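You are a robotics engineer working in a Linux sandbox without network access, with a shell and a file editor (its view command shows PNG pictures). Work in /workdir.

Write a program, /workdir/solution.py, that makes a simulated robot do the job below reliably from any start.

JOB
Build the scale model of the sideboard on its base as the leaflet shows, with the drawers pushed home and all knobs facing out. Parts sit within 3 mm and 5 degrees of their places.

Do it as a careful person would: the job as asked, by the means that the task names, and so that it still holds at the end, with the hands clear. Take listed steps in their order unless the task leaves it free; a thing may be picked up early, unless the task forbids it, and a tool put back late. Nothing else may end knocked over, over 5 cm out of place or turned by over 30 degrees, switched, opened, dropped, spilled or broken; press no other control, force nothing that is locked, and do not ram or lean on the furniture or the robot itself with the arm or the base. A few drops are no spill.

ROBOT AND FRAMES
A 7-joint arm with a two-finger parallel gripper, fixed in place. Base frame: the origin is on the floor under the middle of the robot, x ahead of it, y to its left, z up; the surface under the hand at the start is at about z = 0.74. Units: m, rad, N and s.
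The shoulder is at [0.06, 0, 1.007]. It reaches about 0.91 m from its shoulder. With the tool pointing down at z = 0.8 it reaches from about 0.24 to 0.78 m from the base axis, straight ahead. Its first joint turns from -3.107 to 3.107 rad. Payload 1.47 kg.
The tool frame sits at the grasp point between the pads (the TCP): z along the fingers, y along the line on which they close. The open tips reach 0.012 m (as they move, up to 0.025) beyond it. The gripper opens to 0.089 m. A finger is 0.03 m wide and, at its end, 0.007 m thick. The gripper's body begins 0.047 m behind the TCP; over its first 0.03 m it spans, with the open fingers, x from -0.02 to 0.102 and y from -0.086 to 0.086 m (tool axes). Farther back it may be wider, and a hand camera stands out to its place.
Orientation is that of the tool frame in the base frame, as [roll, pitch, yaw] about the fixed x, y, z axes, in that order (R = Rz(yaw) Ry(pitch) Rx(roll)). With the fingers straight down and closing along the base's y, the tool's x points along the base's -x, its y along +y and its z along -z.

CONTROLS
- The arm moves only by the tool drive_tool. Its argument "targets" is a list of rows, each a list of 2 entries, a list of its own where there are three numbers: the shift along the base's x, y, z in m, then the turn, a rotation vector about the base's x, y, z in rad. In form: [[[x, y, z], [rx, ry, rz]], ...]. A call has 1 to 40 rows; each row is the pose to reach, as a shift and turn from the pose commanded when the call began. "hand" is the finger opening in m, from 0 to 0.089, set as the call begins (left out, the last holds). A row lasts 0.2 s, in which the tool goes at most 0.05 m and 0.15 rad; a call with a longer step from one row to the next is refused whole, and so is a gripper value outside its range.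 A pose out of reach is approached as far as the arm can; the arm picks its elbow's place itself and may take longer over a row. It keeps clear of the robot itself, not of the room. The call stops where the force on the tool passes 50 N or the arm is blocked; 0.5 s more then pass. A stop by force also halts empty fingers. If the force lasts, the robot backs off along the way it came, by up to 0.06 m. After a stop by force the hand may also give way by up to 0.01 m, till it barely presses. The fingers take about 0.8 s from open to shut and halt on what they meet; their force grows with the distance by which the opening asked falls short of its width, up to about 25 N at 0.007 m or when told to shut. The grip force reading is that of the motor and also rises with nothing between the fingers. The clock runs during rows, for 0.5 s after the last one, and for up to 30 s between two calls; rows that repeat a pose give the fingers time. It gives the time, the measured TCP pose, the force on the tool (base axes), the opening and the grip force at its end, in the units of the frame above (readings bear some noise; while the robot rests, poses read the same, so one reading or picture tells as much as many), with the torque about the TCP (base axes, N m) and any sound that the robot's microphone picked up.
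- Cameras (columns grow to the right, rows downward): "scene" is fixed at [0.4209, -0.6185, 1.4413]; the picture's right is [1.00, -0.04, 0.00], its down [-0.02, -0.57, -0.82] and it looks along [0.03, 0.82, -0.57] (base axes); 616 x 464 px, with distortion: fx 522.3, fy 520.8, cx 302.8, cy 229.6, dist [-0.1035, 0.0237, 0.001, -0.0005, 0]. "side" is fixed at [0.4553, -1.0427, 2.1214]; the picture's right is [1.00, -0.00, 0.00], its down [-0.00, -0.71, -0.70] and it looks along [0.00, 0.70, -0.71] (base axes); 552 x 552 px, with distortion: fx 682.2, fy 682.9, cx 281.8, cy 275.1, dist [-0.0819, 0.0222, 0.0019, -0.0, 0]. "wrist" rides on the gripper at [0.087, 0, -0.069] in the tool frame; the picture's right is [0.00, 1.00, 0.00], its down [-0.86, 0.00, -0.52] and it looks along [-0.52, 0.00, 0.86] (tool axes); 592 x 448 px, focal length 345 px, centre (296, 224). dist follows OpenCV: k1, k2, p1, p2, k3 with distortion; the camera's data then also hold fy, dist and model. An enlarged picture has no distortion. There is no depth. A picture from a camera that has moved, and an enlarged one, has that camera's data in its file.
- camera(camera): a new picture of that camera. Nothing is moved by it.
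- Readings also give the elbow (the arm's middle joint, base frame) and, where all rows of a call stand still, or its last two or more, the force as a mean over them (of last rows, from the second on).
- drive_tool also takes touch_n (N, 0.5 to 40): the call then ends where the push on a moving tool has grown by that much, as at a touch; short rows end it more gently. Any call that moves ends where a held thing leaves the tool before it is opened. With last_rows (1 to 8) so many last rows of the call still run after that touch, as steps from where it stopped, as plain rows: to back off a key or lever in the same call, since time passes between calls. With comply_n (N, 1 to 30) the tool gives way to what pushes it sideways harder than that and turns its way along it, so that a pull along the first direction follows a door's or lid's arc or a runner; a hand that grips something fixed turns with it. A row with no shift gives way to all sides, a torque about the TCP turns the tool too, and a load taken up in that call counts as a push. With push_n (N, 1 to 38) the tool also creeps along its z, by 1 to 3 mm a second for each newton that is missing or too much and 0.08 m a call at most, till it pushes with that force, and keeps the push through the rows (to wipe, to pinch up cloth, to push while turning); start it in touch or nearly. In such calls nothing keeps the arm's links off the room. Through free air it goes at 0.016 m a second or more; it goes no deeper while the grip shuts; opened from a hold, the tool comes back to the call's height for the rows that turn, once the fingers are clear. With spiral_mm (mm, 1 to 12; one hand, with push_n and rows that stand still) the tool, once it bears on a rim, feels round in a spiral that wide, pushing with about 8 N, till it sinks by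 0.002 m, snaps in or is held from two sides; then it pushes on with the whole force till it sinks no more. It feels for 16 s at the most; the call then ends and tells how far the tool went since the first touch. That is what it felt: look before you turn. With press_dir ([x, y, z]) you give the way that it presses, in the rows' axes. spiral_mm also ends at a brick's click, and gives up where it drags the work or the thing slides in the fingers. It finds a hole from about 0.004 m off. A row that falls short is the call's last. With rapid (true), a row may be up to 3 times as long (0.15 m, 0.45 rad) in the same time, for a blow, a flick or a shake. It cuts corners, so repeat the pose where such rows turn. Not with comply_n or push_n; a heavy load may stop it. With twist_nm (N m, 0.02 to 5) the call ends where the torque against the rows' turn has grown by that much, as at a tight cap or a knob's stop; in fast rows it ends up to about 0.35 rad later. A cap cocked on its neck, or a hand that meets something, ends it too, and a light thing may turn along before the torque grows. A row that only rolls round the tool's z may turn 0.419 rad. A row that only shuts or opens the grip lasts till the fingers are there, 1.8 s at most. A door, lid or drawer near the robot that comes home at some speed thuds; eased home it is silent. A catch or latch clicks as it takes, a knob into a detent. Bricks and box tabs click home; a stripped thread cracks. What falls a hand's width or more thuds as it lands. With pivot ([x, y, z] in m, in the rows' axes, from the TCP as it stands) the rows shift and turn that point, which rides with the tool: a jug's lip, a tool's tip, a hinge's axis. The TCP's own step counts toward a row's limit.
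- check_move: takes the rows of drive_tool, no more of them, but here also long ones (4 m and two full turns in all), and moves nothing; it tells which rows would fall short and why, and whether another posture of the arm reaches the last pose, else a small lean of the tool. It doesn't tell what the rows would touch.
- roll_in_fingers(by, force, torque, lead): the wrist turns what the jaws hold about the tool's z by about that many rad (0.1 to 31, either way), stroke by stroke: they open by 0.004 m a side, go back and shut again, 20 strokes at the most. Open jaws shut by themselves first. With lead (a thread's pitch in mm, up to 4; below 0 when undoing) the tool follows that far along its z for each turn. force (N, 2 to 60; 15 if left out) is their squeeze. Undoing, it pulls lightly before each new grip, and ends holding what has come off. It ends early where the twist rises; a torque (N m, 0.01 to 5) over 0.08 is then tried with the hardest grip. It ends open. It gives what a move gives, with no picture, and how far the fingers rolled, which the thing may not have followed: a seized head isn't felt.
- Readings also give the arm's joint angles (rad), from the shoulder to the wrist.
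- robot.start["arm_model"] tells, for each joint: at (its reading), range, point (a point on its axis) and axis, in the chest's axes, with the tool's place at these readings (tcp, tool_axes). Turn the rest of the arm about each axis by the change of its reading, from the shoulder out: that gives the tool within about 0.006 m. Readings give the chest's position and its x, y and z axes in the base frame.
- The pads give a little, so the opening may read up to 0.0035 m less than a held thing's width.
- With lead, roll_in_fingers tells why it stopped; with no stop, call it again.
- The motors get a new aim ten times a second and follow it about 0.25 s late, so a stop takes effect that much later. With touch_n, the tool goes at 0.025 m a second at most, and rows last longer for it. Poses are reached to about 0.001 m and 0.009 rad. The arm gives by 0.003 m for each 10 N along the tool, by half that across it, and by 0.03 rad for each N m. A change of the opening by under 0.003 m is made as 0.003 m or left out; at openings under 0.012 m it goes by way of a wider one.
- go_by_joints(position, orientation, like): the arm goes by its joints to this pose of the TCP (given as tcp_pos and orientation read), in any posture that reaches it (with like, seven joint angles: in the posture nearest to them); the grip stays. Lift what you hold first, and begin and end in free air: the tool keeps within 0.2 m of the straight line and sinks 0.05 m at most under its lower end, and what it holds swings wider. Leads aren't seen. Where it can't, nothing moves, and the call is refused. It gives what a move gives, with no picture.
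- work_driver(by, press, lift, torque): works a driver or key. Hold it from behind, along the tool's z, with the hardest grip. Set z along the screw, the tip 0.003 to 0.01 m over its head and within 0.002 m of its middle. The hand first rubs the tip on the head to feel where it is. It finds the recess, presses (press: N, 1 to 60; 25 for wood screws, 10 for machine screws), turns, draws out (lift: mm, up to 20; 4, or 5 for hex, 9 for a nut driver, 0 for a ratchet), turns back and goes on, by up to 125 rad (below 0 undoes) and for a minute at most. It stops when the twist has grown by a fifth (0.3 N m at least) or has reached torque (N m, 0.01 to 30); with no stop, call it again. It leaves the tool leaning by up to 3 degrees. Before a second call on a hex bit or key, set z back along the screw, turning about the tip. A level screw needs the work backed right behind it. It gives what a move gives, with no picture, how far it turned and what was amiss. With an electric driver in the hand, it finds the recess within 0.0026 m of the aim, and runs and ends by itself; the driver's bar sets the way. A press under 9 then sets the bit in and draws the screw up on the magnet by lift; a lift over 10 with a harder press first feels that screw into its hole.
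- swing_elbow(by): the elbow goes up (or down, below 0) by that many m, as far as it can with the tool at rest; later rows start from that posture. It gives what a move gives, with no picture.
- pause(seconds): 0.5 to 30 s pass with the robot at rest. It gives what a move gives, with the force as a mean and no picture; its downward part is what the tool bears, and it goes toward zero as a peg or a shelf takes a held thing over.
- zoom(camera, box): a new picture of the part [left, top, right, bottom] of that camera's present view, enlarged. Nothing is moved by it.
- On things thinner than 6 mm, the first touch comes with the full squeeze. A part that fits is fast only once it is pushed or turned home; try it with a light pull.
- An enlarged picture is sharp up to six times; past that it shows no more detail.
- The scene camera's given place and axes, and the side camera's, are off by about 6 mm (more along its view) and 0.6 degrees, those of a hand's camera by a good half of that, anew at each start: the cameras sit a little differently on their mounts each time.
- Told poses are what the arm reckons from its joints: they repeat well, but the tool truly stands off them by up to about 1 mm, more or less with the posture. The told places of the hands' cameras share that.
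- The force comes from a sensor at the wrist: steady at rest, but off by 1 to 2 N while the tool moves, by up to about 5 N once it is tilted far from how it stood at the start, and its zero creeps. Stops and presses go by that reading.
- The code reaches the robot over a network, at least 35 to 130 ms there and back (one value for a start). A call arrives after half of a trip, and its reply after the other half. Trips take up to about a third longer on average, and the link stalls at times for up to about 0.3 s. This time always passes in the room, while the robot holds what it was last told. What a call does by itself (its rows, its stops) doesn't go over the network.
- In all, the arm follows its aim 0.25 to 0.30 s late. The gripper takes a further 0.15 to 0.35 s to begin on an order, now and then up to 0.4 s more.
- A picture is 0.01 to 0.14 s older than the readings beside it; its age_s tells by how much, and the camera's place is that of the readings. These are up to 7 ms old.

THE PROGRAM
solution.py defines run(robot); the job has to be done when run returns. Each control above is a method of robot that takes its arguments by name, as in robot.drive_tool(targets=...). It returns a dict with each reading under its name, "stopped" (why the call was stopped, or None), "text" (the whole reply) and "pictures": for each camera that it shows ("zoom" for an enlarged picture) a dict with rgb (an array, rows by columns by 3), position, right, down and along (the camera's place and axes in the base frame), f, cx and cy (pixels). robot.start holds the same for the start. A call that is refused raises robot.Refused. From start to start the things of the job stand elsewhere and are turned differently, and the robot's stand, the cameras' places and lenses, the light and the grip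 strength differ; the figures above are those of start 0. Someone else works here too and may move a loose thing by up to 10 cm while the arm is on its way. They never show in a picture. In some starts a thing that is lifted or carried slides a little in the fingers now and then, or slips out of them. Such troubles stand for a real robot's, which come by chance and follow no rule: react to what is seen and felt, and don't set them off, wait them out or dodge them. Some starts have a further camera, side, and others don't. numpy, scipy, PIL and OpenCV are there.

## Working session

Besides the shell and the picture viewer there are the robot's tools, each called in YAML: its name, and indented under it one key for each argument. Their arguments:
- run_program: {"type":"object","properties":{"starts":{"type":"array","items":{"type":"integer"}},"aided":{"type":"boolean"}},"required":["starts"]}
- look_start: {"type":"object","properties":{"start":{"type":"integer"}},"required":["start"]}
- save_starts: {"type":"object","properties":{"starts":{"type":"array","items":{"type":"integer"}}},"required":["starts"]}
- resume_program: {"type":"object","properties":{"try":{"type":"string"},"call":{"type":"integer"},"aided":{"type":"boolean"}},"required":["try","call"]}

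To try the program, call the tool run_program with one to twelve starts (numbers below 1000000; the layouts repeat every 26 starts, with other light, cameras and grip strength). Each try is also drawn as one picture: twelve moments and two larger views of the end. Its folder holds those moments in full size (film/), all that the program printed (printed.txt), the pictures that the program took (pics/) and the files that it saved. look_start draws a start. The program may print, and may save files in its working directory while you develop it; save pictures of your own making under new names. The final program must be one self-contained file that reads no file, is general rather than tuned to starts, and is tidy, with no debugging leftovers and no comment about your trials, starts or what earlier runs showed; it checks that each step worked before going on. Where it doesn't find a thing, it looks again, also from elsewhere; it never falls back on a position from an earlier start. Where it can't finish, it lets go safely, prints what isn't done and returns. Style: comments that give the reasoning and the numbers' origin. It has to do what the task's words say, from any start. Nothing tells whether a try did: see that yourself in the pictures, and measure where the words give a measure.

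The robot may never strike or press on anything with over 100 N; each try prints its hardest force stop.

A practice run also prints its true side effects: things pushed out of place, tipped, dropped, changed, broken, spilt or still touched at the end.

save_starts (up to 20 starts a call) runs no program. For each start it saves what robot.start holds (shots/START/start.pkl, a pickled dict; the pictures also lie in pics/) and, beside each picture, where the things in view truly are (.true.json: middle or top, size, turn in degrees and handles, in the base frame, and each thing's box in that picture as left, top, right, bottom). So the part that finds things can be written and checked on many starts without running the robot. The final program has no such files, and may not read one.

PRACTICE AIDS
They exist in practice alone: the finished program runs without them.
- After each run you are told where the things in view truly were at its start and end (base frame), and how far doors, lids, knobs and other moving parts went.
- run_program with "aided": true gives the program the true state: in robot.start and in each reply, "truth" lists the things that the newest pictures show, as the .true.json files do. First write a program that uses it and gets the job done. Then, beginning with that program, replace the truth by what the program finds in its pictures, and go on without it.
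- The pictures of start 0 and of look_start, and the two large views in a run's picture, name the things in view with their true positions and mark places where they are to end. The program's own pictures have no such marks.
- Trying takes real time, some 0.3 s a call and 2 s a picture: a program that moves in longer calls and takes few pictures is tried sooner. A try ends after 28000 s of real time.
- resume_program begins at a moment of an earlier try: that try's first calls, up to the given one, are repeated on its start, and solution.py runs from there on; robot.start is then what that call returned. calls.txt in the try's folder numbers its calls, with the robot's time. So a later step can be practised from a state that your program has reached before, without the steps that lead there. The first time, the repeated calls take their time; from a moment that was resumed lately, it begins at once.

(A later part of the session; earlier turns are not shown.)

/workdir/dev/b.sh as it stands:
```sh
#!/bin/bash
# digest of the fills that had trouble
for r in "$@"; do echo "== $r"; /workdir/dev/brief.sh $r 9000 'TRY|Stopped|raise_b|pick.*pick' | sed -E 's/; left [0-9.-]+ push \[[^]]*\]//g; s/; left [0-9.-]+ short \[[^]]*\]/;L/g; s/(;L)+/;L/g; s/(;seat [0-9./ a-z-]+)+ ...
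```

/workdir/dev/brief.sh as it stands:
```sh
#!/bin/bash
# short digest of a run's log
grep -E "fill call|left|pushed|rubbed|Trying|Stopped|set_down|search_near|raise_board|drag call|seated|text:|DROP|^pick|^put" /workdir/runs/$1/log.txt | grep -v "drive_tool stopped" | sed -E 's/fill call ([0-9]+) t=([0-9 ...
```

run_program:
  starts: [168,182,183,184,185,186,187,188,189,190,191,193]

```text
start 168: the program ran to its end; ended at 998 s after 642 calls; force stops 0; side effects: none; picture: runs/051_start168/film.png
truly, at the start (base frame, m): model end middle [0.122, 0.581, 0.8], turned -50.0 degrees; model divider middle [0.093, 0.616, 0.8], turned -50.0 degrees; model divider middle [0.152, 0.545, 0.8], turned -50.0 degrees; model divider middle [0.211, 0.475, 0.8], turned -50.0 degrees; model end middle [0.182, 0.51, 0.8], turned 130.0 degrees; wide model shelf middle [0.231, 0.617, 0.761], turned -45.0 degrees; wide model backboard middle [0.738, 0.161, 0.793], turned -33.0 degrees; narrow model shelf middle [0.308, 0.54, 0.761], turned -45.0 degrees; narrow model backboard middle [0.696, 0.098, 0.793], turned -33.0 degrees; narrow model shelf middle [0.376, 0.607, 0.761], turned -45.0 degrees; narrow model backboard middle [0.717, 0.13, 0.793], turned -33.0 degrees; wide model shelf middle [0.299, 0.684, 0.761], turned -45.0 degrees; wide model backboard middle [0.759, 0.193, 0.793], turned -33.0 degrees; model drawer middle [0.749, -0.089, 0.76], turned -56.0 degrees; model drawer middle [0.849, 0.022, 0.76], turned -153.0 degrees; model drawer middle [0.911, 0.199, 0.76], turned 22.0 degrees
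truly, at the end (base frame, m): model end middle [0.399, 0.5, 0.817], turned -45.0 degrees; model divider middle [0.469, 0.429, 0.817], turned -45.0 degrees; model divider middle [0.52, 0.378, 0.817], turned -45.0 degrees; model divider middle [0.571, 0.328, 0.817], turned -45.0 degrees; model end middle [0.642, 0.257, 0.817], turned 135.0 degrees; wide model shelf middle [0.434, 0.466, 0.817], turned -45.0 degrees; wide model backboard middle [0.458, 0.49, 0.817], turned -45.0 degrees; narrow model shelf middle [0.495, 0.404, 0.817], turned -45.0 degrees; narrow model backboard middle [0.52, 0.429, 0.817], turned -45.0 degrees; narrow model shelf middle [0.546, 0.353, 0.817], turned -45.0 degrees; narrow model backboard middle [0.571, 0.378, 0.817], turned -45.0 degrees; wide model shelf middle [0.607, 0.292, 0.817], turned -45.0 degrees; wide model backboard middle [0.632, 0.316, 0.817], turned -45.0 degrees; model drawer middle [0.489, 0.398, 0.792], turned -45.0 degrees; model drawer middle [0.54, 0.347, 0.792], turned -45.0 degrees; model drawer middle [0.489, 0.398, 0.84], turned -45.0 degrees
The sideboard is built.
end t=998 cpu=133

start 182: the program ran to its end; ended at 942 s after 615 calls; force stops 0; side effects: none; picture: runs/051_start182/film.png
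truly, at the start (base frame, m): model end middle [-0.001, 0.512, 0.8], turned -50.0 degrees; model divider middle [-0.03, 0.547, 0.8], turned -50.0 degrees; model divider middle [0.029, 0.476, 0.8], turned -50.0 degrees; model divider middle [0.089, 0.406, 0.8], turned -50.0 degrees; model end middle [0.059, 0.441, 0.8], turned 130.0 degrees; wide model shelf middle [0.105, 0.662, 0.761], turned -65.0 degrees; wide model backboard middle [0.622, 0.127, 0.793], turned -47.0 degrees; narrow model shelf middle [0.151, 0.563, 0.761], turned -65.0 degrees; narrow model backboard middle [0.566, 0.076, 0.793], turned -47.0 degrees; narrow model shelf middle [0.238, 0.603, 0.761], turned -65.0 degrees; narrow model backboard middle [0.594, 0.101, 0.793], turned -47.0 degrees; wide model shelf middle [0.192, 0.702, 0.761], turned -65.0 degrees; wide model backboard middle [0.65, 0.153, 0.793], turned -47.0 degrees; model drawer middle [0.705, -0.038, 0.76], turned -101.0 degrees; model drawer middle [0.824, 0.173, 0.76], turned 14.0 degrees; model drawer middle [0.609, 0.307, 0.76], turned 51.0 degrees
truly, at the end (base frame, m): model end middle [0.292, 0.465, 0.817], turned -45.0 degrees; model divider middle [0.363, 0.394, 0.817], turned -45.0 degrees; model divider middle [0.414, 0.343, 0.817], turned -45.0 degrees; model divider middle [0.465, 0.292, 0.817], turned -45.0 degrees; model end middle [0.536, 0.222, 0.817], turned 135.0 degrees; wide model shelf middle [0.327, 0.431, 0.817], turned -45.0 degrees; wide model backboard middle [0.526, 0.281, 0.817], turned 135.0 degrees; narrow model shelf middle [0.389, 0.369, 0.817], turned -45.0 degrees; narrow model backboard middle [0.464, 0.342, 0.817], turned 135.0 degrees; narrow model shelf middle [0.44, 0.318,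 0.817], turned -45.0 degrees; narrow model backboard middle [0.413, 0.394, 0.817], turned 135.0 degrees; wide model shelf middle [0.501, 0.256, 0.817], turned -45.0 degrees; wide model backboard middle [0.352, 0.455, 0.817], turned 135.0 degrees; model drawer middle [0.433, 0.312, 0.792], turned -45.0 degrees; model drawer middle [0.382, 0.363, 0.84], turned -45.0 degrees; model drawer middle [0.383, 0.363, 0.792], turned -45.0 degrees
The sideboard is built.
end t=942 cpu=132

start 183: the program ran to its end; ended at 979 s after 630 calls; force stops 0; side effects: none; picture: runs/051_start183/film.png
truly, at the start (base frame, m): model end middle [0.015, 0.581, 0.8], turned -41.0 degrees; model divider middle [-0.02, 0.611, 0.8], turned -41.0 degrees; model divider middle [0.05, 0.55, 0.8], turned -41.0 degrees; model divider middle [0.119, 0.49, 0.8], turned -41.0 degrees; model end middle [0.085, 0.52, 0.8], turned 139.0 degrees; wide model shelf middle [0.156, 0.706, 0.761], turned -39.0 degrees; wide model backboard middle [0.637, 0.251, 0.793], turned -37.0 degrees; narrow model shelf middle [0.241, 0.638, 0.761], turned -39.0 degrees; narrow model backboard middle [0.591, 0.19, 0.793], turned -37.0 degrees; narrow model shelf middle [0.301, 0.713, 0.761], turned -39.0 degrees; narrow model backboard middle [0.614, 0.22, 0.793], turned -37.0 degrees; wide model shelf middle [0.216, 0.781, 0.761], turned -39.0 degrees; wide model backboard middle [0.659, 0.281, 0.793], turned -37.0 degrees; model drawer middle [0.684, 0.084, 0.76], turned 51.0 degrees; model drawer middle [0.74, 0.34, 0.76], turned -37.0 degrees; model drawer middle [0.844, 0.137, 0.76], turned -44.0 degrees
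truly, at the end (base frame, m): model end middle [0.292, 0.536, 0.817], turned -45.0 degrees; model divider middle [0.465, 0.363, 0.817], turned 135.0 degrees; model divider middle [0.414, 0.414, 0.817], turned -45.0 degrees; model divider middle [0.363, 0.465, 0.817], turned -45.0 degrees; model end middle [0.536, 0.292, 0.817], turned 135.0 degrees; wide model shelf middle [0.327, 0.501, 0.817], turned -45.0 degrees; wide model backboard middle [0.352, 0.526, 0.817], turned -45.0 degrees; narrow model shelf middle [0.389, 0.44, 0.817], turned -45.0 degrees; narrow model backboard middle [0.414, 0.464, 0.817], turned -45.0 degrees; narrow model shelf middle [0.44, 0.389, 0.817], turned -45.0 degrees; narrow model backboard middle [0.464, 0.413, 0.817], turned -45.0 degrees; wide model shelf middle [0.501, 0.327, 0.817], turned -45.0 degrees; wide model backboard middle [0.526, 0.352, 0.817], turned -45.0 degrees; model drawer middle [0.383, 0.433, 0.792], turned -45.0 degrees; model drawer middle [0.433, 0.383, 0.792], turned -45.0 degrees; model drawer middle [0.383, 0.434, 0.84], turned -45.0 degrees
The sideboard is built.
end t=979 cpu=130

start 184: the program ran to its end; ended at 954 s after 608 calls; force stops 0; side effects: none; picture: runs/051_start184/film.png
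truly, at the start (base frame, m): model end middle [0.07, 0.483, 0.8], turned -36.0 degrees; model divider middle [0.034, 0.51, 0.8], turned -36.0 degrees; model divider middle [0.108, 0.456, 0.8], turned -36.0 degrees; model divider middle [0.182, 0.401, 0.8], turned -36.0 degrees; model end middle [0.145, 0.428, 0.8], turned 144.0 degrees; wide model shelf middle [0.21, 0.569, 0.761], turned -36.0 degrees; wide model backboard middle [0.655, 0.113, 0.793], turned -45.0 degrees; narrow model shelf middle [0.298, 0.505, 0.761], turned -36.0 degrees; narrow model backboard middle [0.602, 0.06, 0.793], turned -45.0 degrees; narrow model shelf middle [0.355, 0.582, 0.761], turned -36.0 degrees; narrow model backboard middle [0.628, 0.087, 0.793], turned -45.0 degrees; wide model shelf middle [0.267, 0.647, 0.761], turned -36.0 degrees; wide model backboard middle [0.682, 0.14, 0.793], turned -45.0 degrees; model drawer middle [0.642, -0.103, 0.76], turned 52.0 degrees; model drawer middle [0.763, 0.189, 0.76], turned -164.0 degrees; model drawer middle [0.766, -0.031, 0.76], turned -100.0 degrees
truly, at the end (base frame, m): model end middle [0.328, 0.43, 0.817], turned -45.0 degrees; model divider middle [0.5, 0.257, 0.817], turned -45.0 degrees; model divider middle [0.449, 0.308, 0.817], turned -45.0 degrees; model divider middle [0.398, 0.359, 0.817], turned -45.0 degrees; model end middle [0.571, 0.186, 0.817], turned 135.0 degrees; wide model shelf middle [0.363, 0.395, 0.817], turned -45.0 degrees; wide model backboard middle [0.387, 0.42, 0.817], turned -45.0 degrees; narrow model shelf middle [0.475, 0.283, 0.817], turned 135.0 degrees; narrow model backboard middle [0.449, 0.359, 0.817], turned -45.0 degrees; narrow model shelf middle [0.424, 0.333, 0.817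], turned -45.0 degrees; narrow model backboard middle [0.499, 0.308, 0.817], turned -45.0 degrees; wide model shelf middle [0.536, 0.221, 0.817], turned -45.0 degrees; wide model backboard middle [0.561, 0.246, 0.817], turned -45.0 degrees; model drawer middle [0.418, 0.328, 0.792], turned -45.0 degrees; model drawer middle [0.418, 0.328, 0.84], turned -46.0 degrees; model drawer middle [0.469, 0.276, 0.792], turned -46.0 degrees
The sideboard is built.
end t=954 cpu=130

start 185: the program ran to its end; ended at 971 s after 620 calls; force stops 0; side effects: none; picture: runs/051_start185/film.png
truly, at the start (base frame, m): model end middle [0.366, 0.269, 0.8], turned -88.0 degrees; model divider middle [0.365, 0.314, 0.8], turned -88.0 degrees; model divider middle [0.367, 0.222, 0.8], turned -88.0 degrees; model divider middle [0.37, 0.13, 0.8], turned -88.0 degrees; model end middle [0.369, 0.176, 0.8], turned 92.0 degrees; wide model shelf middle [0.554, 0.325, 0.761], turned -113.0 degrees; wide model backboard middle [0.448, -0.39, 0.793], turned -90.0 degrees; narrow model shelf middle [0.511, 0.225, 0.761], turned -113.0 degrees; narrow model backboard middle [0.372, -0.39, 0.793], turned -90.0 degrees; narrow model shelf middle [0.6, 0.188, 0.761], turned -113.0 degrees; narrow model backboard middle [0.41, -0.39, 0.793], turned -90.0 degrees; wide model shelf middle [0.642, 0.288, 0.761], turned -113.0 degrees; wide model backboard middle [0.486, -0.391, 0.793], turned -90.0 degrees; model drawer middle [0.59, -0.358, 0.76], turned 113.0 degrees; model drawer middle [0.442, -0.566, 0.76], turned 73.0 degrees; model drawer middle [0.678, -0.521, 0.76], turned 150.0 degrees
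truly, at the end (base frame, m): model end middle [0.486, 0.072, 0.817], turned -90.0 degrees; model divider middle [0.485, -0.172, 0.817], turned -90.0 degrees; model divider middle [0.485, -0.1, 0.817], turned -90.0 degrees; model divider middle [0.485, -0.028, 0.817], turned -90.0 degrees; model end middle [0.485, -0.272, 0.817], turned 90.0 degrees; wide model shelf middle [0.486, 0.023, 0.817], turned -90.0 degrees; wide model backboard middle [0.52, 0.023, 0.817], turned -90.0 degrees; narrow model shelf middle [0.486, -0.064, 0.817], turned -90.0 degrees; narrow model backboard middle [0.521, -0.064, 0.817], turned -90.0 degrees; narrow model shelf middle [0.486, -0.136, 0.817], turned -90.0 degrees; narrow model backboard middle [0.521, -0.136, 0.817], turned -90.0 degrees; wide model shelf middle [0.486, -0.223, 0.817], turned -90.0 degrees; wide model backboard middle [0.52, -0.223, 0.817], turned -90.0 degrees; model drawer middle [0.477, -0.136, 0.792], turned -90.0 degrees; model drawer middle [0.477, -0.064, 0.792], turned -90.0 degrees; model drawer middle [0.477, -0.064, 0.84], turned -90.0 degrees
The sideboard is built.
end t=971 cpu=130

start 186: the program ran to its end; ended at 981 s after 634 calls; force stops 0; side effects: none; picture: runs/051_start186/film.png
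truly, at the start (base frame, m): model end middle [0.127, 0.43, 0.8], turned -40.0 degrees; model divider middle [0.092, 0.459, 0.8], turned -40.0 degrees; model divider middle [0.163, 0.4, 0.8], turned -40.0 degrees; model divider middle [0.233, 0.341, 0.8], turned -40.0 degrees; model end middle [0.198, 0.37, 0.8], turned 140.0 degrees; wide model shelf middle [0.263, 0.561, 0.761], turned -38.0 degrees; wide model backboard middle [0.723, 0.036, 0.793], turned -42.0 degrees; narrow model shelf middle [0.349, 0.494, 0.761], turned -38.0 degrees; narrow model backboard middle [0.672, -0.021, 0.793], turned -42.0 degrees; narrow model shelf middle [0.408, 0.57, 0.761], turned -38.0 degrees; narrow model backboard middle [0.698, 0.007, 0.793], turned -42.0 degrees; wide model shelf middle [0.323, 0.637, 0.761], turned -38.0 degrees; wide model backboard middle [0.748, 0.064, 0.793], turned -42.0 degrees; model drawer middle [0.845, -0.051, 0.76], turned 55.0 degrees; model drawer middle [0.713, -0.213, 0.76], turned -38.0 degrees; model drawer middle [0.755, 0.207, 0.76], turned 167.0 degrees
truly, at the end (base frame, m): model end middle [0.398, 0.358, 0.817], turned -45.0 degrees; model divider middle [0.571, 0.186, 0.817], turned -45.0 degrees; model divider middle [0.52, 0.237, 0.817], turned -45.0 degrees; model divider middle [0.469, 0.288, 0.817], turned -45.0 degrees; model end middle [0.642, 0.115, 0.817], turned 135.0 degrees; wide model shelf middle [0.434, 0.324, 0.817], turned -45.0 degrees; wide model backboard middle [0.458, 0.349, 0.817], turned -45.0 degrees; narrow model shelf middle [0.495, 0.262, 0.817], turned -45.0 degrees; narrow model backboard middle [0.52, 0.287, 0.817], turned -45.0 degrees; narrow model shelf middle [0.546, 0.212, 0.817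], turned -45.0 degrees; narrow model backboard middle [0.57, 0.237, 0.817], turned -45.0 degrees; wide model shelf middle [0.607, 0.15, 0.817], turned -45.0 degrees; wide model backboard middle [0.632, 0.175, 0.817], turned -45.0 degrees; model drawer middle [0.489, 0.257, 0.84], turned -45.0 degrees; model drawer middle [0.489, 0.257, 0.792], turned -45.0 degrees; model drawer middle [0.54, 0.205, 0.792], turned -45.0 degrees
The sideboard is built.
end t=981 cpu=167

start 187: the program ran to its end; ended at 1166 s after 701 calls; force stops 0; side effects: none; picture: runs/051_start187/film.png
truly, at the start (base frame, m): model end middle [0.352, 0.428, 0.8], turned -82.0 degrees; model divider middle [0.346, 0.473, 0.8], turned -82.0 degrees; model divider middle [0.359, 0.382, 0.8], turned -82.0 degrees; model divider middle [0.371, 0.291, 0.8], turned -82.0 degrees; model end middle [0.365, 0.336, 0.8], turned 98.0 degrees; wide model shelf middle [0.48, 0.398, 0.761], turned -93.0 degrees; wide model backboard middle [0.425, -0.283, 0.793], turned -79.0 degrees; narrow model shelf middle [0.475, 0.29, 0.761], turned -93.0 degrees; narrow model backboard middle [0.351, -0.298, 0.793], turned -79.0 degrees; narrow model shelf middle [0.571, 0.285, 0.761], turned -93.0 degrees; narrow model backboard middle [0.388, -0.291, 0.793], turned -79.0 degrees; wide model shelf middle [0.575, 0.394, 0.761], turned -93.0 degrees; wide model backboard middle [0.463, -0.276, 0.793], turned -79.0 degrees; model drawer middle [0.53, -0.424, 0.76], turned -94.0 degrees; model drawer middle [0.694, -0.338, 0.76], turned 175.0 degrees; model drawer middle [0.324, -0.47, 0.76], turned 15.0 degrees
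truly, at the end (base frame, m): model end middle [0.486, -0.172, 0.817], turned 90.0 degrees; model divider middle [0.485, -0.072, 0.817], turned 90.0 degrees; model divider middle [0.486, 0.0, 0.817], turned -90.0 degrees; model divider middle [0.486, 0.072, 0.817], turned -90.0 degrees; model end middle [0.485, 0.172, 0.817], turned -90.0 degrees; wide model shelf middle [0.486, 0.123, 0.817], turned -90.0 degrees; wide model backboard middle [0.52, 0.124, 0.817], turned -90.0 degrees; narrow model shelf middle [0.486, 0.036, 0.817], turned -90.0 degrees; narrow model backboard middle [0.521, 0.037, 0.817], turned -90.0 degrees; narrow model shelf middle [0.486, -0.036, 0.817], turned -90.0 degrees; narrow model backboard middle [0.521, -0.035, 0.817], turned -90.0 degrees; wide model shelf middle [0.486, -0.123, 0.817], turned -90.0 degrees; wide model backboard middle [0.521, -0.122, 0.817], turned -90.0 degrees; model drawer middle [0.477, 0.036, 0.792], turned -90.0 degrees; model drawer middle [0.477, -0.035, 0.792], turned -90.0 degrees; model drawer middle [0.477, 0.036, 0.84], turned -90.0 degrees
The sideboard is built.
end t=1166 cpu=180

start 188: the program ran to its end; ended at 956 s after 615 calls; force stops 0; side effects: none; picture: runs/051_start188/film.png
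truly, at the start (base frame, m): model end middle [0.023, 0.517, 0.8], turned -38.0 degrees; model divider middle [-0.013, 0.545, 0.8], turned -38.0 degrees; model divider middle [0.059, 0.488, 0.8], turned -38.0 degrees; model divider middle [0.131, 0.431, 0.8], turned -38.0 degrees; model end middle [0.096, 0.46, 0.8], turned 142.0 degrees; wide model shelf middle [0.145, 0.632, 0.761], turned -50.0 degrees; wide model backboard middle [0.619, 0.16, 0.793], turned -49.0 degrees; narrow model shelf middle [0.216, 0.548, 0.761], turned -50.0 degrees; narrow model backboard middle [0.562, 0.109, 0.793], turned -49.0 degrees; narrow model shelf middle [0.289, 0.61, 0.761], turned -50.0 degrees; narrow model backboard middle [0.59, 0.134, 0.793], turned -49.0 degrees; wide model shelf middle [0.219, 0.694, 0.761], turned -50.0 degrees; wide model backboard middle [0.647, 0.185, 0.793], turned -49.0 degrees; model drawer middle [0.904, 0.144, 0.76], turned -4.0 degrees; model drawer middle [0.501, -0.045, 0.76], turned 61.0 degrees; model drawer middle [0.601, 0.334, 0.76], turned -132.0 degrees
truly, at the end (base frame, m): model end middle [0.292, 0.465, 0.817], turned -45.0 degrees; model divider middle [0.465, 0.292, 0.817], turned -45.0 degrees; model divider middle [0.414, 0.343, 0.817], turned -45.0 degrees; model divider middle [0.363, 0.394, 0.817], turned -45.0 degrees; model end middle [0.536, 0.222, 0.817], turned 135.0 degrees; wide model shelf middle [0.327, 0.43, 0.817], turned -45.0 degrees; wide model backboard middle [0.526, 0.281, 0.817], turned 135.0 degrees; narrow model shelf middle [0.389, 0.369, 0.817], turned -45.0 degrees; narrow model backboard middle [0.464, 0.343, 0.817], turned 135.0 degrees; narrow model shelf middle [0.44, 0.318, 0.817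], turned -45.0 degrees; narrow model backboard middle [0.413, 0.394, 0.817], turned 135.0 degrees; wide model shelf middle [0.501, 0.256, 0.817], turned -45.0 degrees; wide model backboard middle [0.352, 0.455, 0.817], turned 135.0 degrees; model drawer middle [0.383, 0.363, 0.84], turned -45.0 degrees; model drawer middle [0.433, 0.312, 0.792], turned -45.0 degrees; model drawer middle [0.383, 0.363, 0.792], turned -45.0 degrees
The sideboard is built.
end t=956 cpu=125

start 189: the program ran to its end; ended at 1090 s after 708 calls; force stops 0; side effects: none; picture: runs/051_start189/film.png
truly, at the start (base frame, m): model end middle [0.121, 0.438, 0.8], turned -50.0 degrees; model divider middle [0.092, 0.473, 0.8], turned -50.0 degrees; model divider middle [0.151, 0.402, 0.8], turned -50.0 degrees; model divider middle [0.21, 0.332, 0.8], turned -50.0 degrees; model end middle [0.181, 0.367, 0.8], turned 130.0 degrees; wide model shelf middle [0.268, 0.524, 0.761], turned -22.0 degrees; wide model backboard middle [0.712, 0.015, 0.793], turned -41.0 degrees; narrow model shelf middle [0.369, 0.484, 0.761], turned -22.0 degrees; narrow model backboard middle [0.663, -0.042, 0.793], turned -41.0 degrees; narrow model shelf middle [0.405, 0.572, 0.761], turned -22.0 degrees; narrow model backboard middle [0.687, -0.013, 0.793], turned -41.0 degrees; wide model shelf middle [0.304, 0.613, 0.761], turned -22.0 degrees; wide model backboard middle [0.737, 0.044, 0.793], turned -41.0 degrees; model drawer middle [0.744, -0.22, 0.76], turned -116.0 degrees; model drawer middle [0.824, -0.09, 0.76], turned -50.0 degrees; model drawer middle [0.879, 0.041, 0.76], turned 85.0 degrees
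truly, at the end (base frame, m): model end middle [0.398, 0.359, 0.817], turned -45.0 degrees; model divider middle [0.469, 0.288, 0.817], turned -45.0 degrees; model divider middle [0.52, 0.237, 0.817], turned -45.0 degrees; model divider middle [0.571, 0.187, 0.817], turned -45.0 degrees; model end middle [0.642, 0.116, 0.817], turned 135.0 degrees; wide model shelf middle [0.433, 0.324, 0.817], turned -45.0 degrees; wide model backboard middle [0.457, 0.349, 0.817], turned -45.0 degrees; narrow model shelf middle [0.494, 0.263, 0.817], turned -45.0 degrees; narrow model backboard middle [0.57, 0.237, 0.817], turned -45.0 degrees; narrow model shelf middle [0.546, 0.212, 0.817], turned -45.0 degrees; narrow model backboard middle [0.519, 0.288, 0.817], turned -45.0 degrees; wide model shelf middle [0.607, 0.151, 0.817], turned -45.0 degrees; wide model backboard middle [0.631, 0.176, 0.817], turned -45.0 degrees; model drawer middle [0.489, 0.257, 0.792], turned -45.0 degrees; model drawer middle [0.54, 0.206, 0.792], turned -45.0 degrees; model drawer middle [0.489, 0.257, 0.84], turned -45.0 degrees
The sideboard is built.
end t=1090 cpu=140

start 190: the program ran to its end; ended at 1178 s after 734 calls; force stops 0; side effects: none; picture: runs/051_start190/film.png
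truly, at the start (base frame, m): model end middle [0.089, 0.427, 0.8], turned -39.0 degrees; model divider middle [0.054, 0.455, 0.8], turned -39.0 degrees; model divider middle [0.126, 0.398, 0.8], turned -39.0 degrees; model divider middle [0.197, 0.34, 0.8], turned -39.0 degrees; model end middle [0.162, 0.369, 0.8], turned 141.0 degrees; wide model shelf middle [0.218, 0.552, 0.761], turned -17.0 degrees; wide model backboard middle [0.711, 0.104, 0.793], turned -50.0 degrees; narrow model shelf middle [0.322, 0.52, 0.761], turned -17.0 degrees; narrow model backboard middle [0.653, 0.055, 0.793], turned -50.0 degrees; narrow model shelf middle [0.349, 0.612, 0.761], turned -17.0 degrees; narrow model backboard middle [0.682, 0.079, 0.793], turned -50.0 degrees; wide model shelf middle [0.245, 0.644, 0.761], turned -17.0 degrees; wide model backboard middle [0.74, 0.129, 0.793], turned -50.0 degrees; model drawer middle [0.838, -0.148, 0.76], turned -49.0 degrees; model drawer middle [0.654, -0.128, 0.76], turned -53.0 degrees; model drawer middle [0.919, 0.13, 0.76], turned -98.0 degrees
truly, at the end (base frame, m): model end middle [0.363, 0.394, 0.817], turned -45.0 degrees; model divider middle [0.535, 0.222, 0.817], turned -45.0 degrees; model divider middle [0.485, 0.273, 0.817], turned -45.0 degrees; model divider middle [0.434, 0.324, 0.817], turned -45.0 degrees; model end middle [0.606, 0.151, 0.817], turned 135.0 degrees; wide model shelf middle [0.398, 0.36, 0.817], turned -45.0 degrees; wide model backboard middle [0.597, 0.21, 0.817], turned 135.0 degrees; narrow model shelf middle [0.459, 0.298, 0.817], turned -45.0 degrees; narrow model backboard middle [0.535, 0.272, 0.817], turned 135.0 degrees; narrow model shelf middle [0.51, 0.247, 0.817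], turned -45.0 degrees; narrow model backboard middle [0.484, 0.323, 0.817], turned 135.0 degrees; wide model shelf middle [0.572, 0.186, 0.817], turned -45.0 degrees; wide model backboard middle [0.423, 0.384, 0.817], turned 135.0 degrees; model drawer middle [0.504, 0.241, 0.792], turned -45.0 degrees; model drawer middle [0.453, 0.292, 0.792], turned -45.0 degrees; model drawer middle [0.454, 0.292, 0.84], turned -45.0 degrees
The sideboard is built.
end t=1178 cpu=188

start 191: the program ran to its end; ended at 1267 s after 744 calls; force stops 0; side effects: none; picture: runs/051_start191/film.png
truly, at the start (base frame, m): model end middle [0.036, 0.49, 0.8], turned -39.0 degrees; model divider middle [0.001, 0.519, 0.8], turned -39.0 degrees; model divider middle [0.072, 0.461, 0.8], turned -39.0 degrees; model divider middle [0.143, 0.402, 0.8], turned -39.0 degrees; model end middle [0.108, 0.431, 0.8], turned 141.0 degrees; wide model shelf middle [0.097, 0.589, 0.761], turned -43.0 degrees; wide model backboard middle [0.608, 0.067, 0.793], turned -71.0 degrees; narrow model shelf middle [0.177, 0.514, 0.761], turned -43.0 degrees; narrow model backboard middle [0.536, 0.043, 0.793], turned -71.0 degrees; narrow model shelf middle [0.243, 0.584, 0.761], turned -43.0 degrees; narrow model backboard middle [0.572, 0.055, 0.793], turned -71.0 degrees; wide model shelf middle [0.163, 0.659, 0.761], turned -43.0 degrees; wide model backboard middle [0.644, 0.079, 0.793], turned -71.0 degrees; model drawer middle [0.706, -0.098, 0.76], turned -48.0 degrees; model drawer middle [0.724, 0.215, 0.76], turned 132.0 degrees; model drawer middle [0.842, 0.064, 0.76], turned -154.0 degrees
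truly, at the end (base frame, m): model end middle [0.292, 0.465, 0.817], turned -45.0 degrees; model divider middle [0.465, 0.292, 0.817], turned -45.0 degrees; model divider middle [0.414, 0.343, 0.817], turned -45.0 degrees; model divider middle [0.363, 0.394, 0.817], turned -45.0 degrees; model end middle [0.536, 0.222, 0.817], turned 135.0 degrees; wide model shelf middle [0.327, 0.431, 0.817], turned -45.0 degrees; wide model backboard middle [0.526, 0.281, 0.817], turned 135.0 degrees; narrow model shelf middle [0.389, 0.369, 0.817], turned -45.0 degrees; narrow model backboard middle [0.465, 0.342, 0.817], turned 135.0 degrees; narrow model shelf middle [0.44, 0.318, 0.817], turned -45.0 degrees; narrow model backboard middle [0.414, 0.394, 0.817], turned 135.0 degrees; wide model shelf middle [0.501, 0.257, 0.817], turned -45.0 degrees; wide model backboard middle [0.352, 0.455, 0.817], turned 135.0 degrees; model drawer middle [0.383, 0.363, 0.792], turned -45.0 degrees; model drawer middle [0.433, 0.312, 0.792], turned -45.0 degrees; model drawer middle [0.383, 0.363, 0.84], turned -45.0 degrees
The sideboard is built.
end t=1267 cpu=273

start 193: the program ran to its end; ended at 1037 s after 670 calls; force stops 0; side effects: none; picture: runs/051_start193/film.png
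truly, at the start (base frame, m): model end middle [0.351, 0.313, 0.8], turned -96.0 degrees; model divider middle [0.356, 0.359, 0.8], turned -96.0 degrees; model divider middle [0.346, 0.267, 0.8], turned -96.0 degrees; model divider middle [0.337, 0.176, 0.8], turned -96.0 degrees; model end middle [0.342, 0.221, 0.8], turned 84.0 degrees; wide model shelf middle [0.492, 0.306, 0.761], turned -84.0 degrees; wide model backboard middle [0.446, -0.392, 0.793], turned -100.0 degrees; narrow model shelf middle [0.503, 0.197, 0.761], turned -84.0 degrees; narrow model backboard middle [0.371, -0.379, 0.793], turned -100.0 degrees; narrow model shelf middle [0.599, 0.207, 0.761], turned -84.0 degrees; narrow model backboard middle [0.409, -0.385, 0.793], turned -100.0 degrees; wide model shelf middle [0.588, 0.315, 0.761], turned -84.0 degrees; wide model backboard middle [0.483, -0.399, 0.793], turned -100.0 degrees; model drawer middle [0.586, -0.625, 0.76], turned -90.0 degrees; model drawer middle [0.411, -0.53, 0.76], turned 103.0 degrees; model drawer middle [0.645, -0.507, 0.76], turned -78.0 degrees
truly, at the end (base frame, m): model end middle [0.485, 0.072, 0.817], turned -90.0 degrees; model divider middle [0.486, -0.028, 0.817], turned -90.0 degrees; model divider middle [0.486, -0.1, 0.817], turned -90.0 degrees; model divider middle [0.486, -0.172, 0.817], turned -90.0 degrees; model end middle [0.486, -0.272, 0.817], turned 90.0 degrees; wide model shelf middle [0.486, 0.023, 0.817], turned -90.0 degrees; wide model backboard middle [0.52, -0.223, 0.817], turned 90.0 degrees; narrow model shelf middle [0.486, -0.064, 0.817], turned -90.0 degrees; narrow model backboard middle [0.521, -0.136, 0.817], turned 90.0 degrees; narrow model shelf middle [0.486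, -0.136, 0.817], turned -90.0 degrees; narrow model backboard middle [0.521, -0.064, 0.817], turned 90.0 degrees; wide model shelf middle [0.486, -0.223, 0.817], turned -90.0 degrees; wide model backboard middle [0.521, 0.023, 0.817], turned 90.0 degrees; model drawer middle [0.477, -0.136, 0.792], turned -90.0 degrees; model drawer middle [0.477, -0.064, 0.792], turned -90.0 degrees; model drawer middle [0.478, -0.063, 0.84], turned -90.0 degrees
The sideboard is built.
end t=1037 cpu=137
```

```bash
cd /workdir && cp -r src /tmp/src_v10 && W=420 dev/b.sh $(ls runs | grep ^051) | grep -v "^\[[0-9]*\] drawer:;pick@[0-9]* tilt 0 c[0-9.]* w [0-9]* d [0-9]* left -inf short \[[^]]*\];pick@[0-9]* tilt 0 c0.00 w 5 d 12;put;L;\( pushed [-0-9.]* True;\)\?seat$"; grep -hE "^  (pushed|aside)" runs/051*/log.txt | tr '\n' ';' | sed 's/  pushed//g'
```

```text
== 051_start168
== 051_start182
== 051_start183
[201] wide shelf:;pick@204 tilt 0 c5.50 w 56 d 11;put;TRY: the wide shelf has slid too far in the fingers.;set_down@214 ;put;L;pick@230 tilt 0 c0.00 w 56 d 10;put;L;seat
== 051_start184
== 051_start185
== 051_start186
[447] drawer:;TRY: the drawer is not where it was.; found@198 781 -103 760;pick@479 tilt 0 c1.50 w 5 d 12;put;L;seat
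== 051_start187
[602] top plank:;drag@607 top plank by [-46. -1. -1.] turn 0;pick@622 tilt 1 c1.00 w 42 d 6;put;TRY: the part slipped out of the fingers.; found@280 355 -9 746;pick@655 tilt 0 c1.00 w 42 d 6;put;L; pushed -0.1 True;seat;
== 051_start188
== 051_start189
== 051_start190
[409] drawer:;TRY: the drawer is not where it was.; found@187 578 -91 760;pick@440 tilt 0 c0.00 w 5 d 12;put;L; pushed -0.0 True;seat
[529] drawer:;pick@532 tilt 0 c3.25 w 3 d 15;put; call 538 t=898 joint 1; call 539 t=900 joint 1; left -inf short [0.1 0.4 1.1];pick@558 tilt 0 c0.00 w 5 d 12;put;L;seat
== 051_start191
[314] wide backboard:;pick@318 tilt 0 c0.00 w 4 d 16;put;TRY: the part slipped out of the fingers.; found@151 668 123 761;raise_board@351 tilt 19 z 761 swing 58 open 34 lean 30;pick@356 tilt 107 c2.00 w 4 d 16;put;L;pick@373 tilt 90 c1.50 w 4 d 16;put;L;seat
[457] drawer:;pick@460 tilt 0 c0.00 w 5 d 12;put;TRY: the part slipped out of the fingers.; found@212 686 -119 760;pick@491 tilt 0 c0.00 w 5 d 12;put;TRY: the part slipped out of the fingers.; found@226 686 -114 760;pick@521 tilt 0 c0.00 w 5 d 12;put;L; pushed -0.1 True;seat
== 051_start193
 -0.2 True; -0.3 True; -2.0 True; 0.1 True; -0.2 True; 0.2 True; -0.1 True; -0.3 True; 0.7 True; -0.1 True; -0.0 True; 7.1 True; -0.1 True; -0.2 True; 0.0 True; -0.1 True; -0.4 True; 0.1 True; 0.0 True; -0.6 True; -0.1 True; -0.2 True; -0.3 True; 0.1 True; -0.0 True; 0.1 True; 7.3 True; -0.0 True; -0.3 True; 0.3 True; -0.1 True; -0.2 True; -0.2 True; -0.1 True; -2.0 True; 0.6 True;
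```

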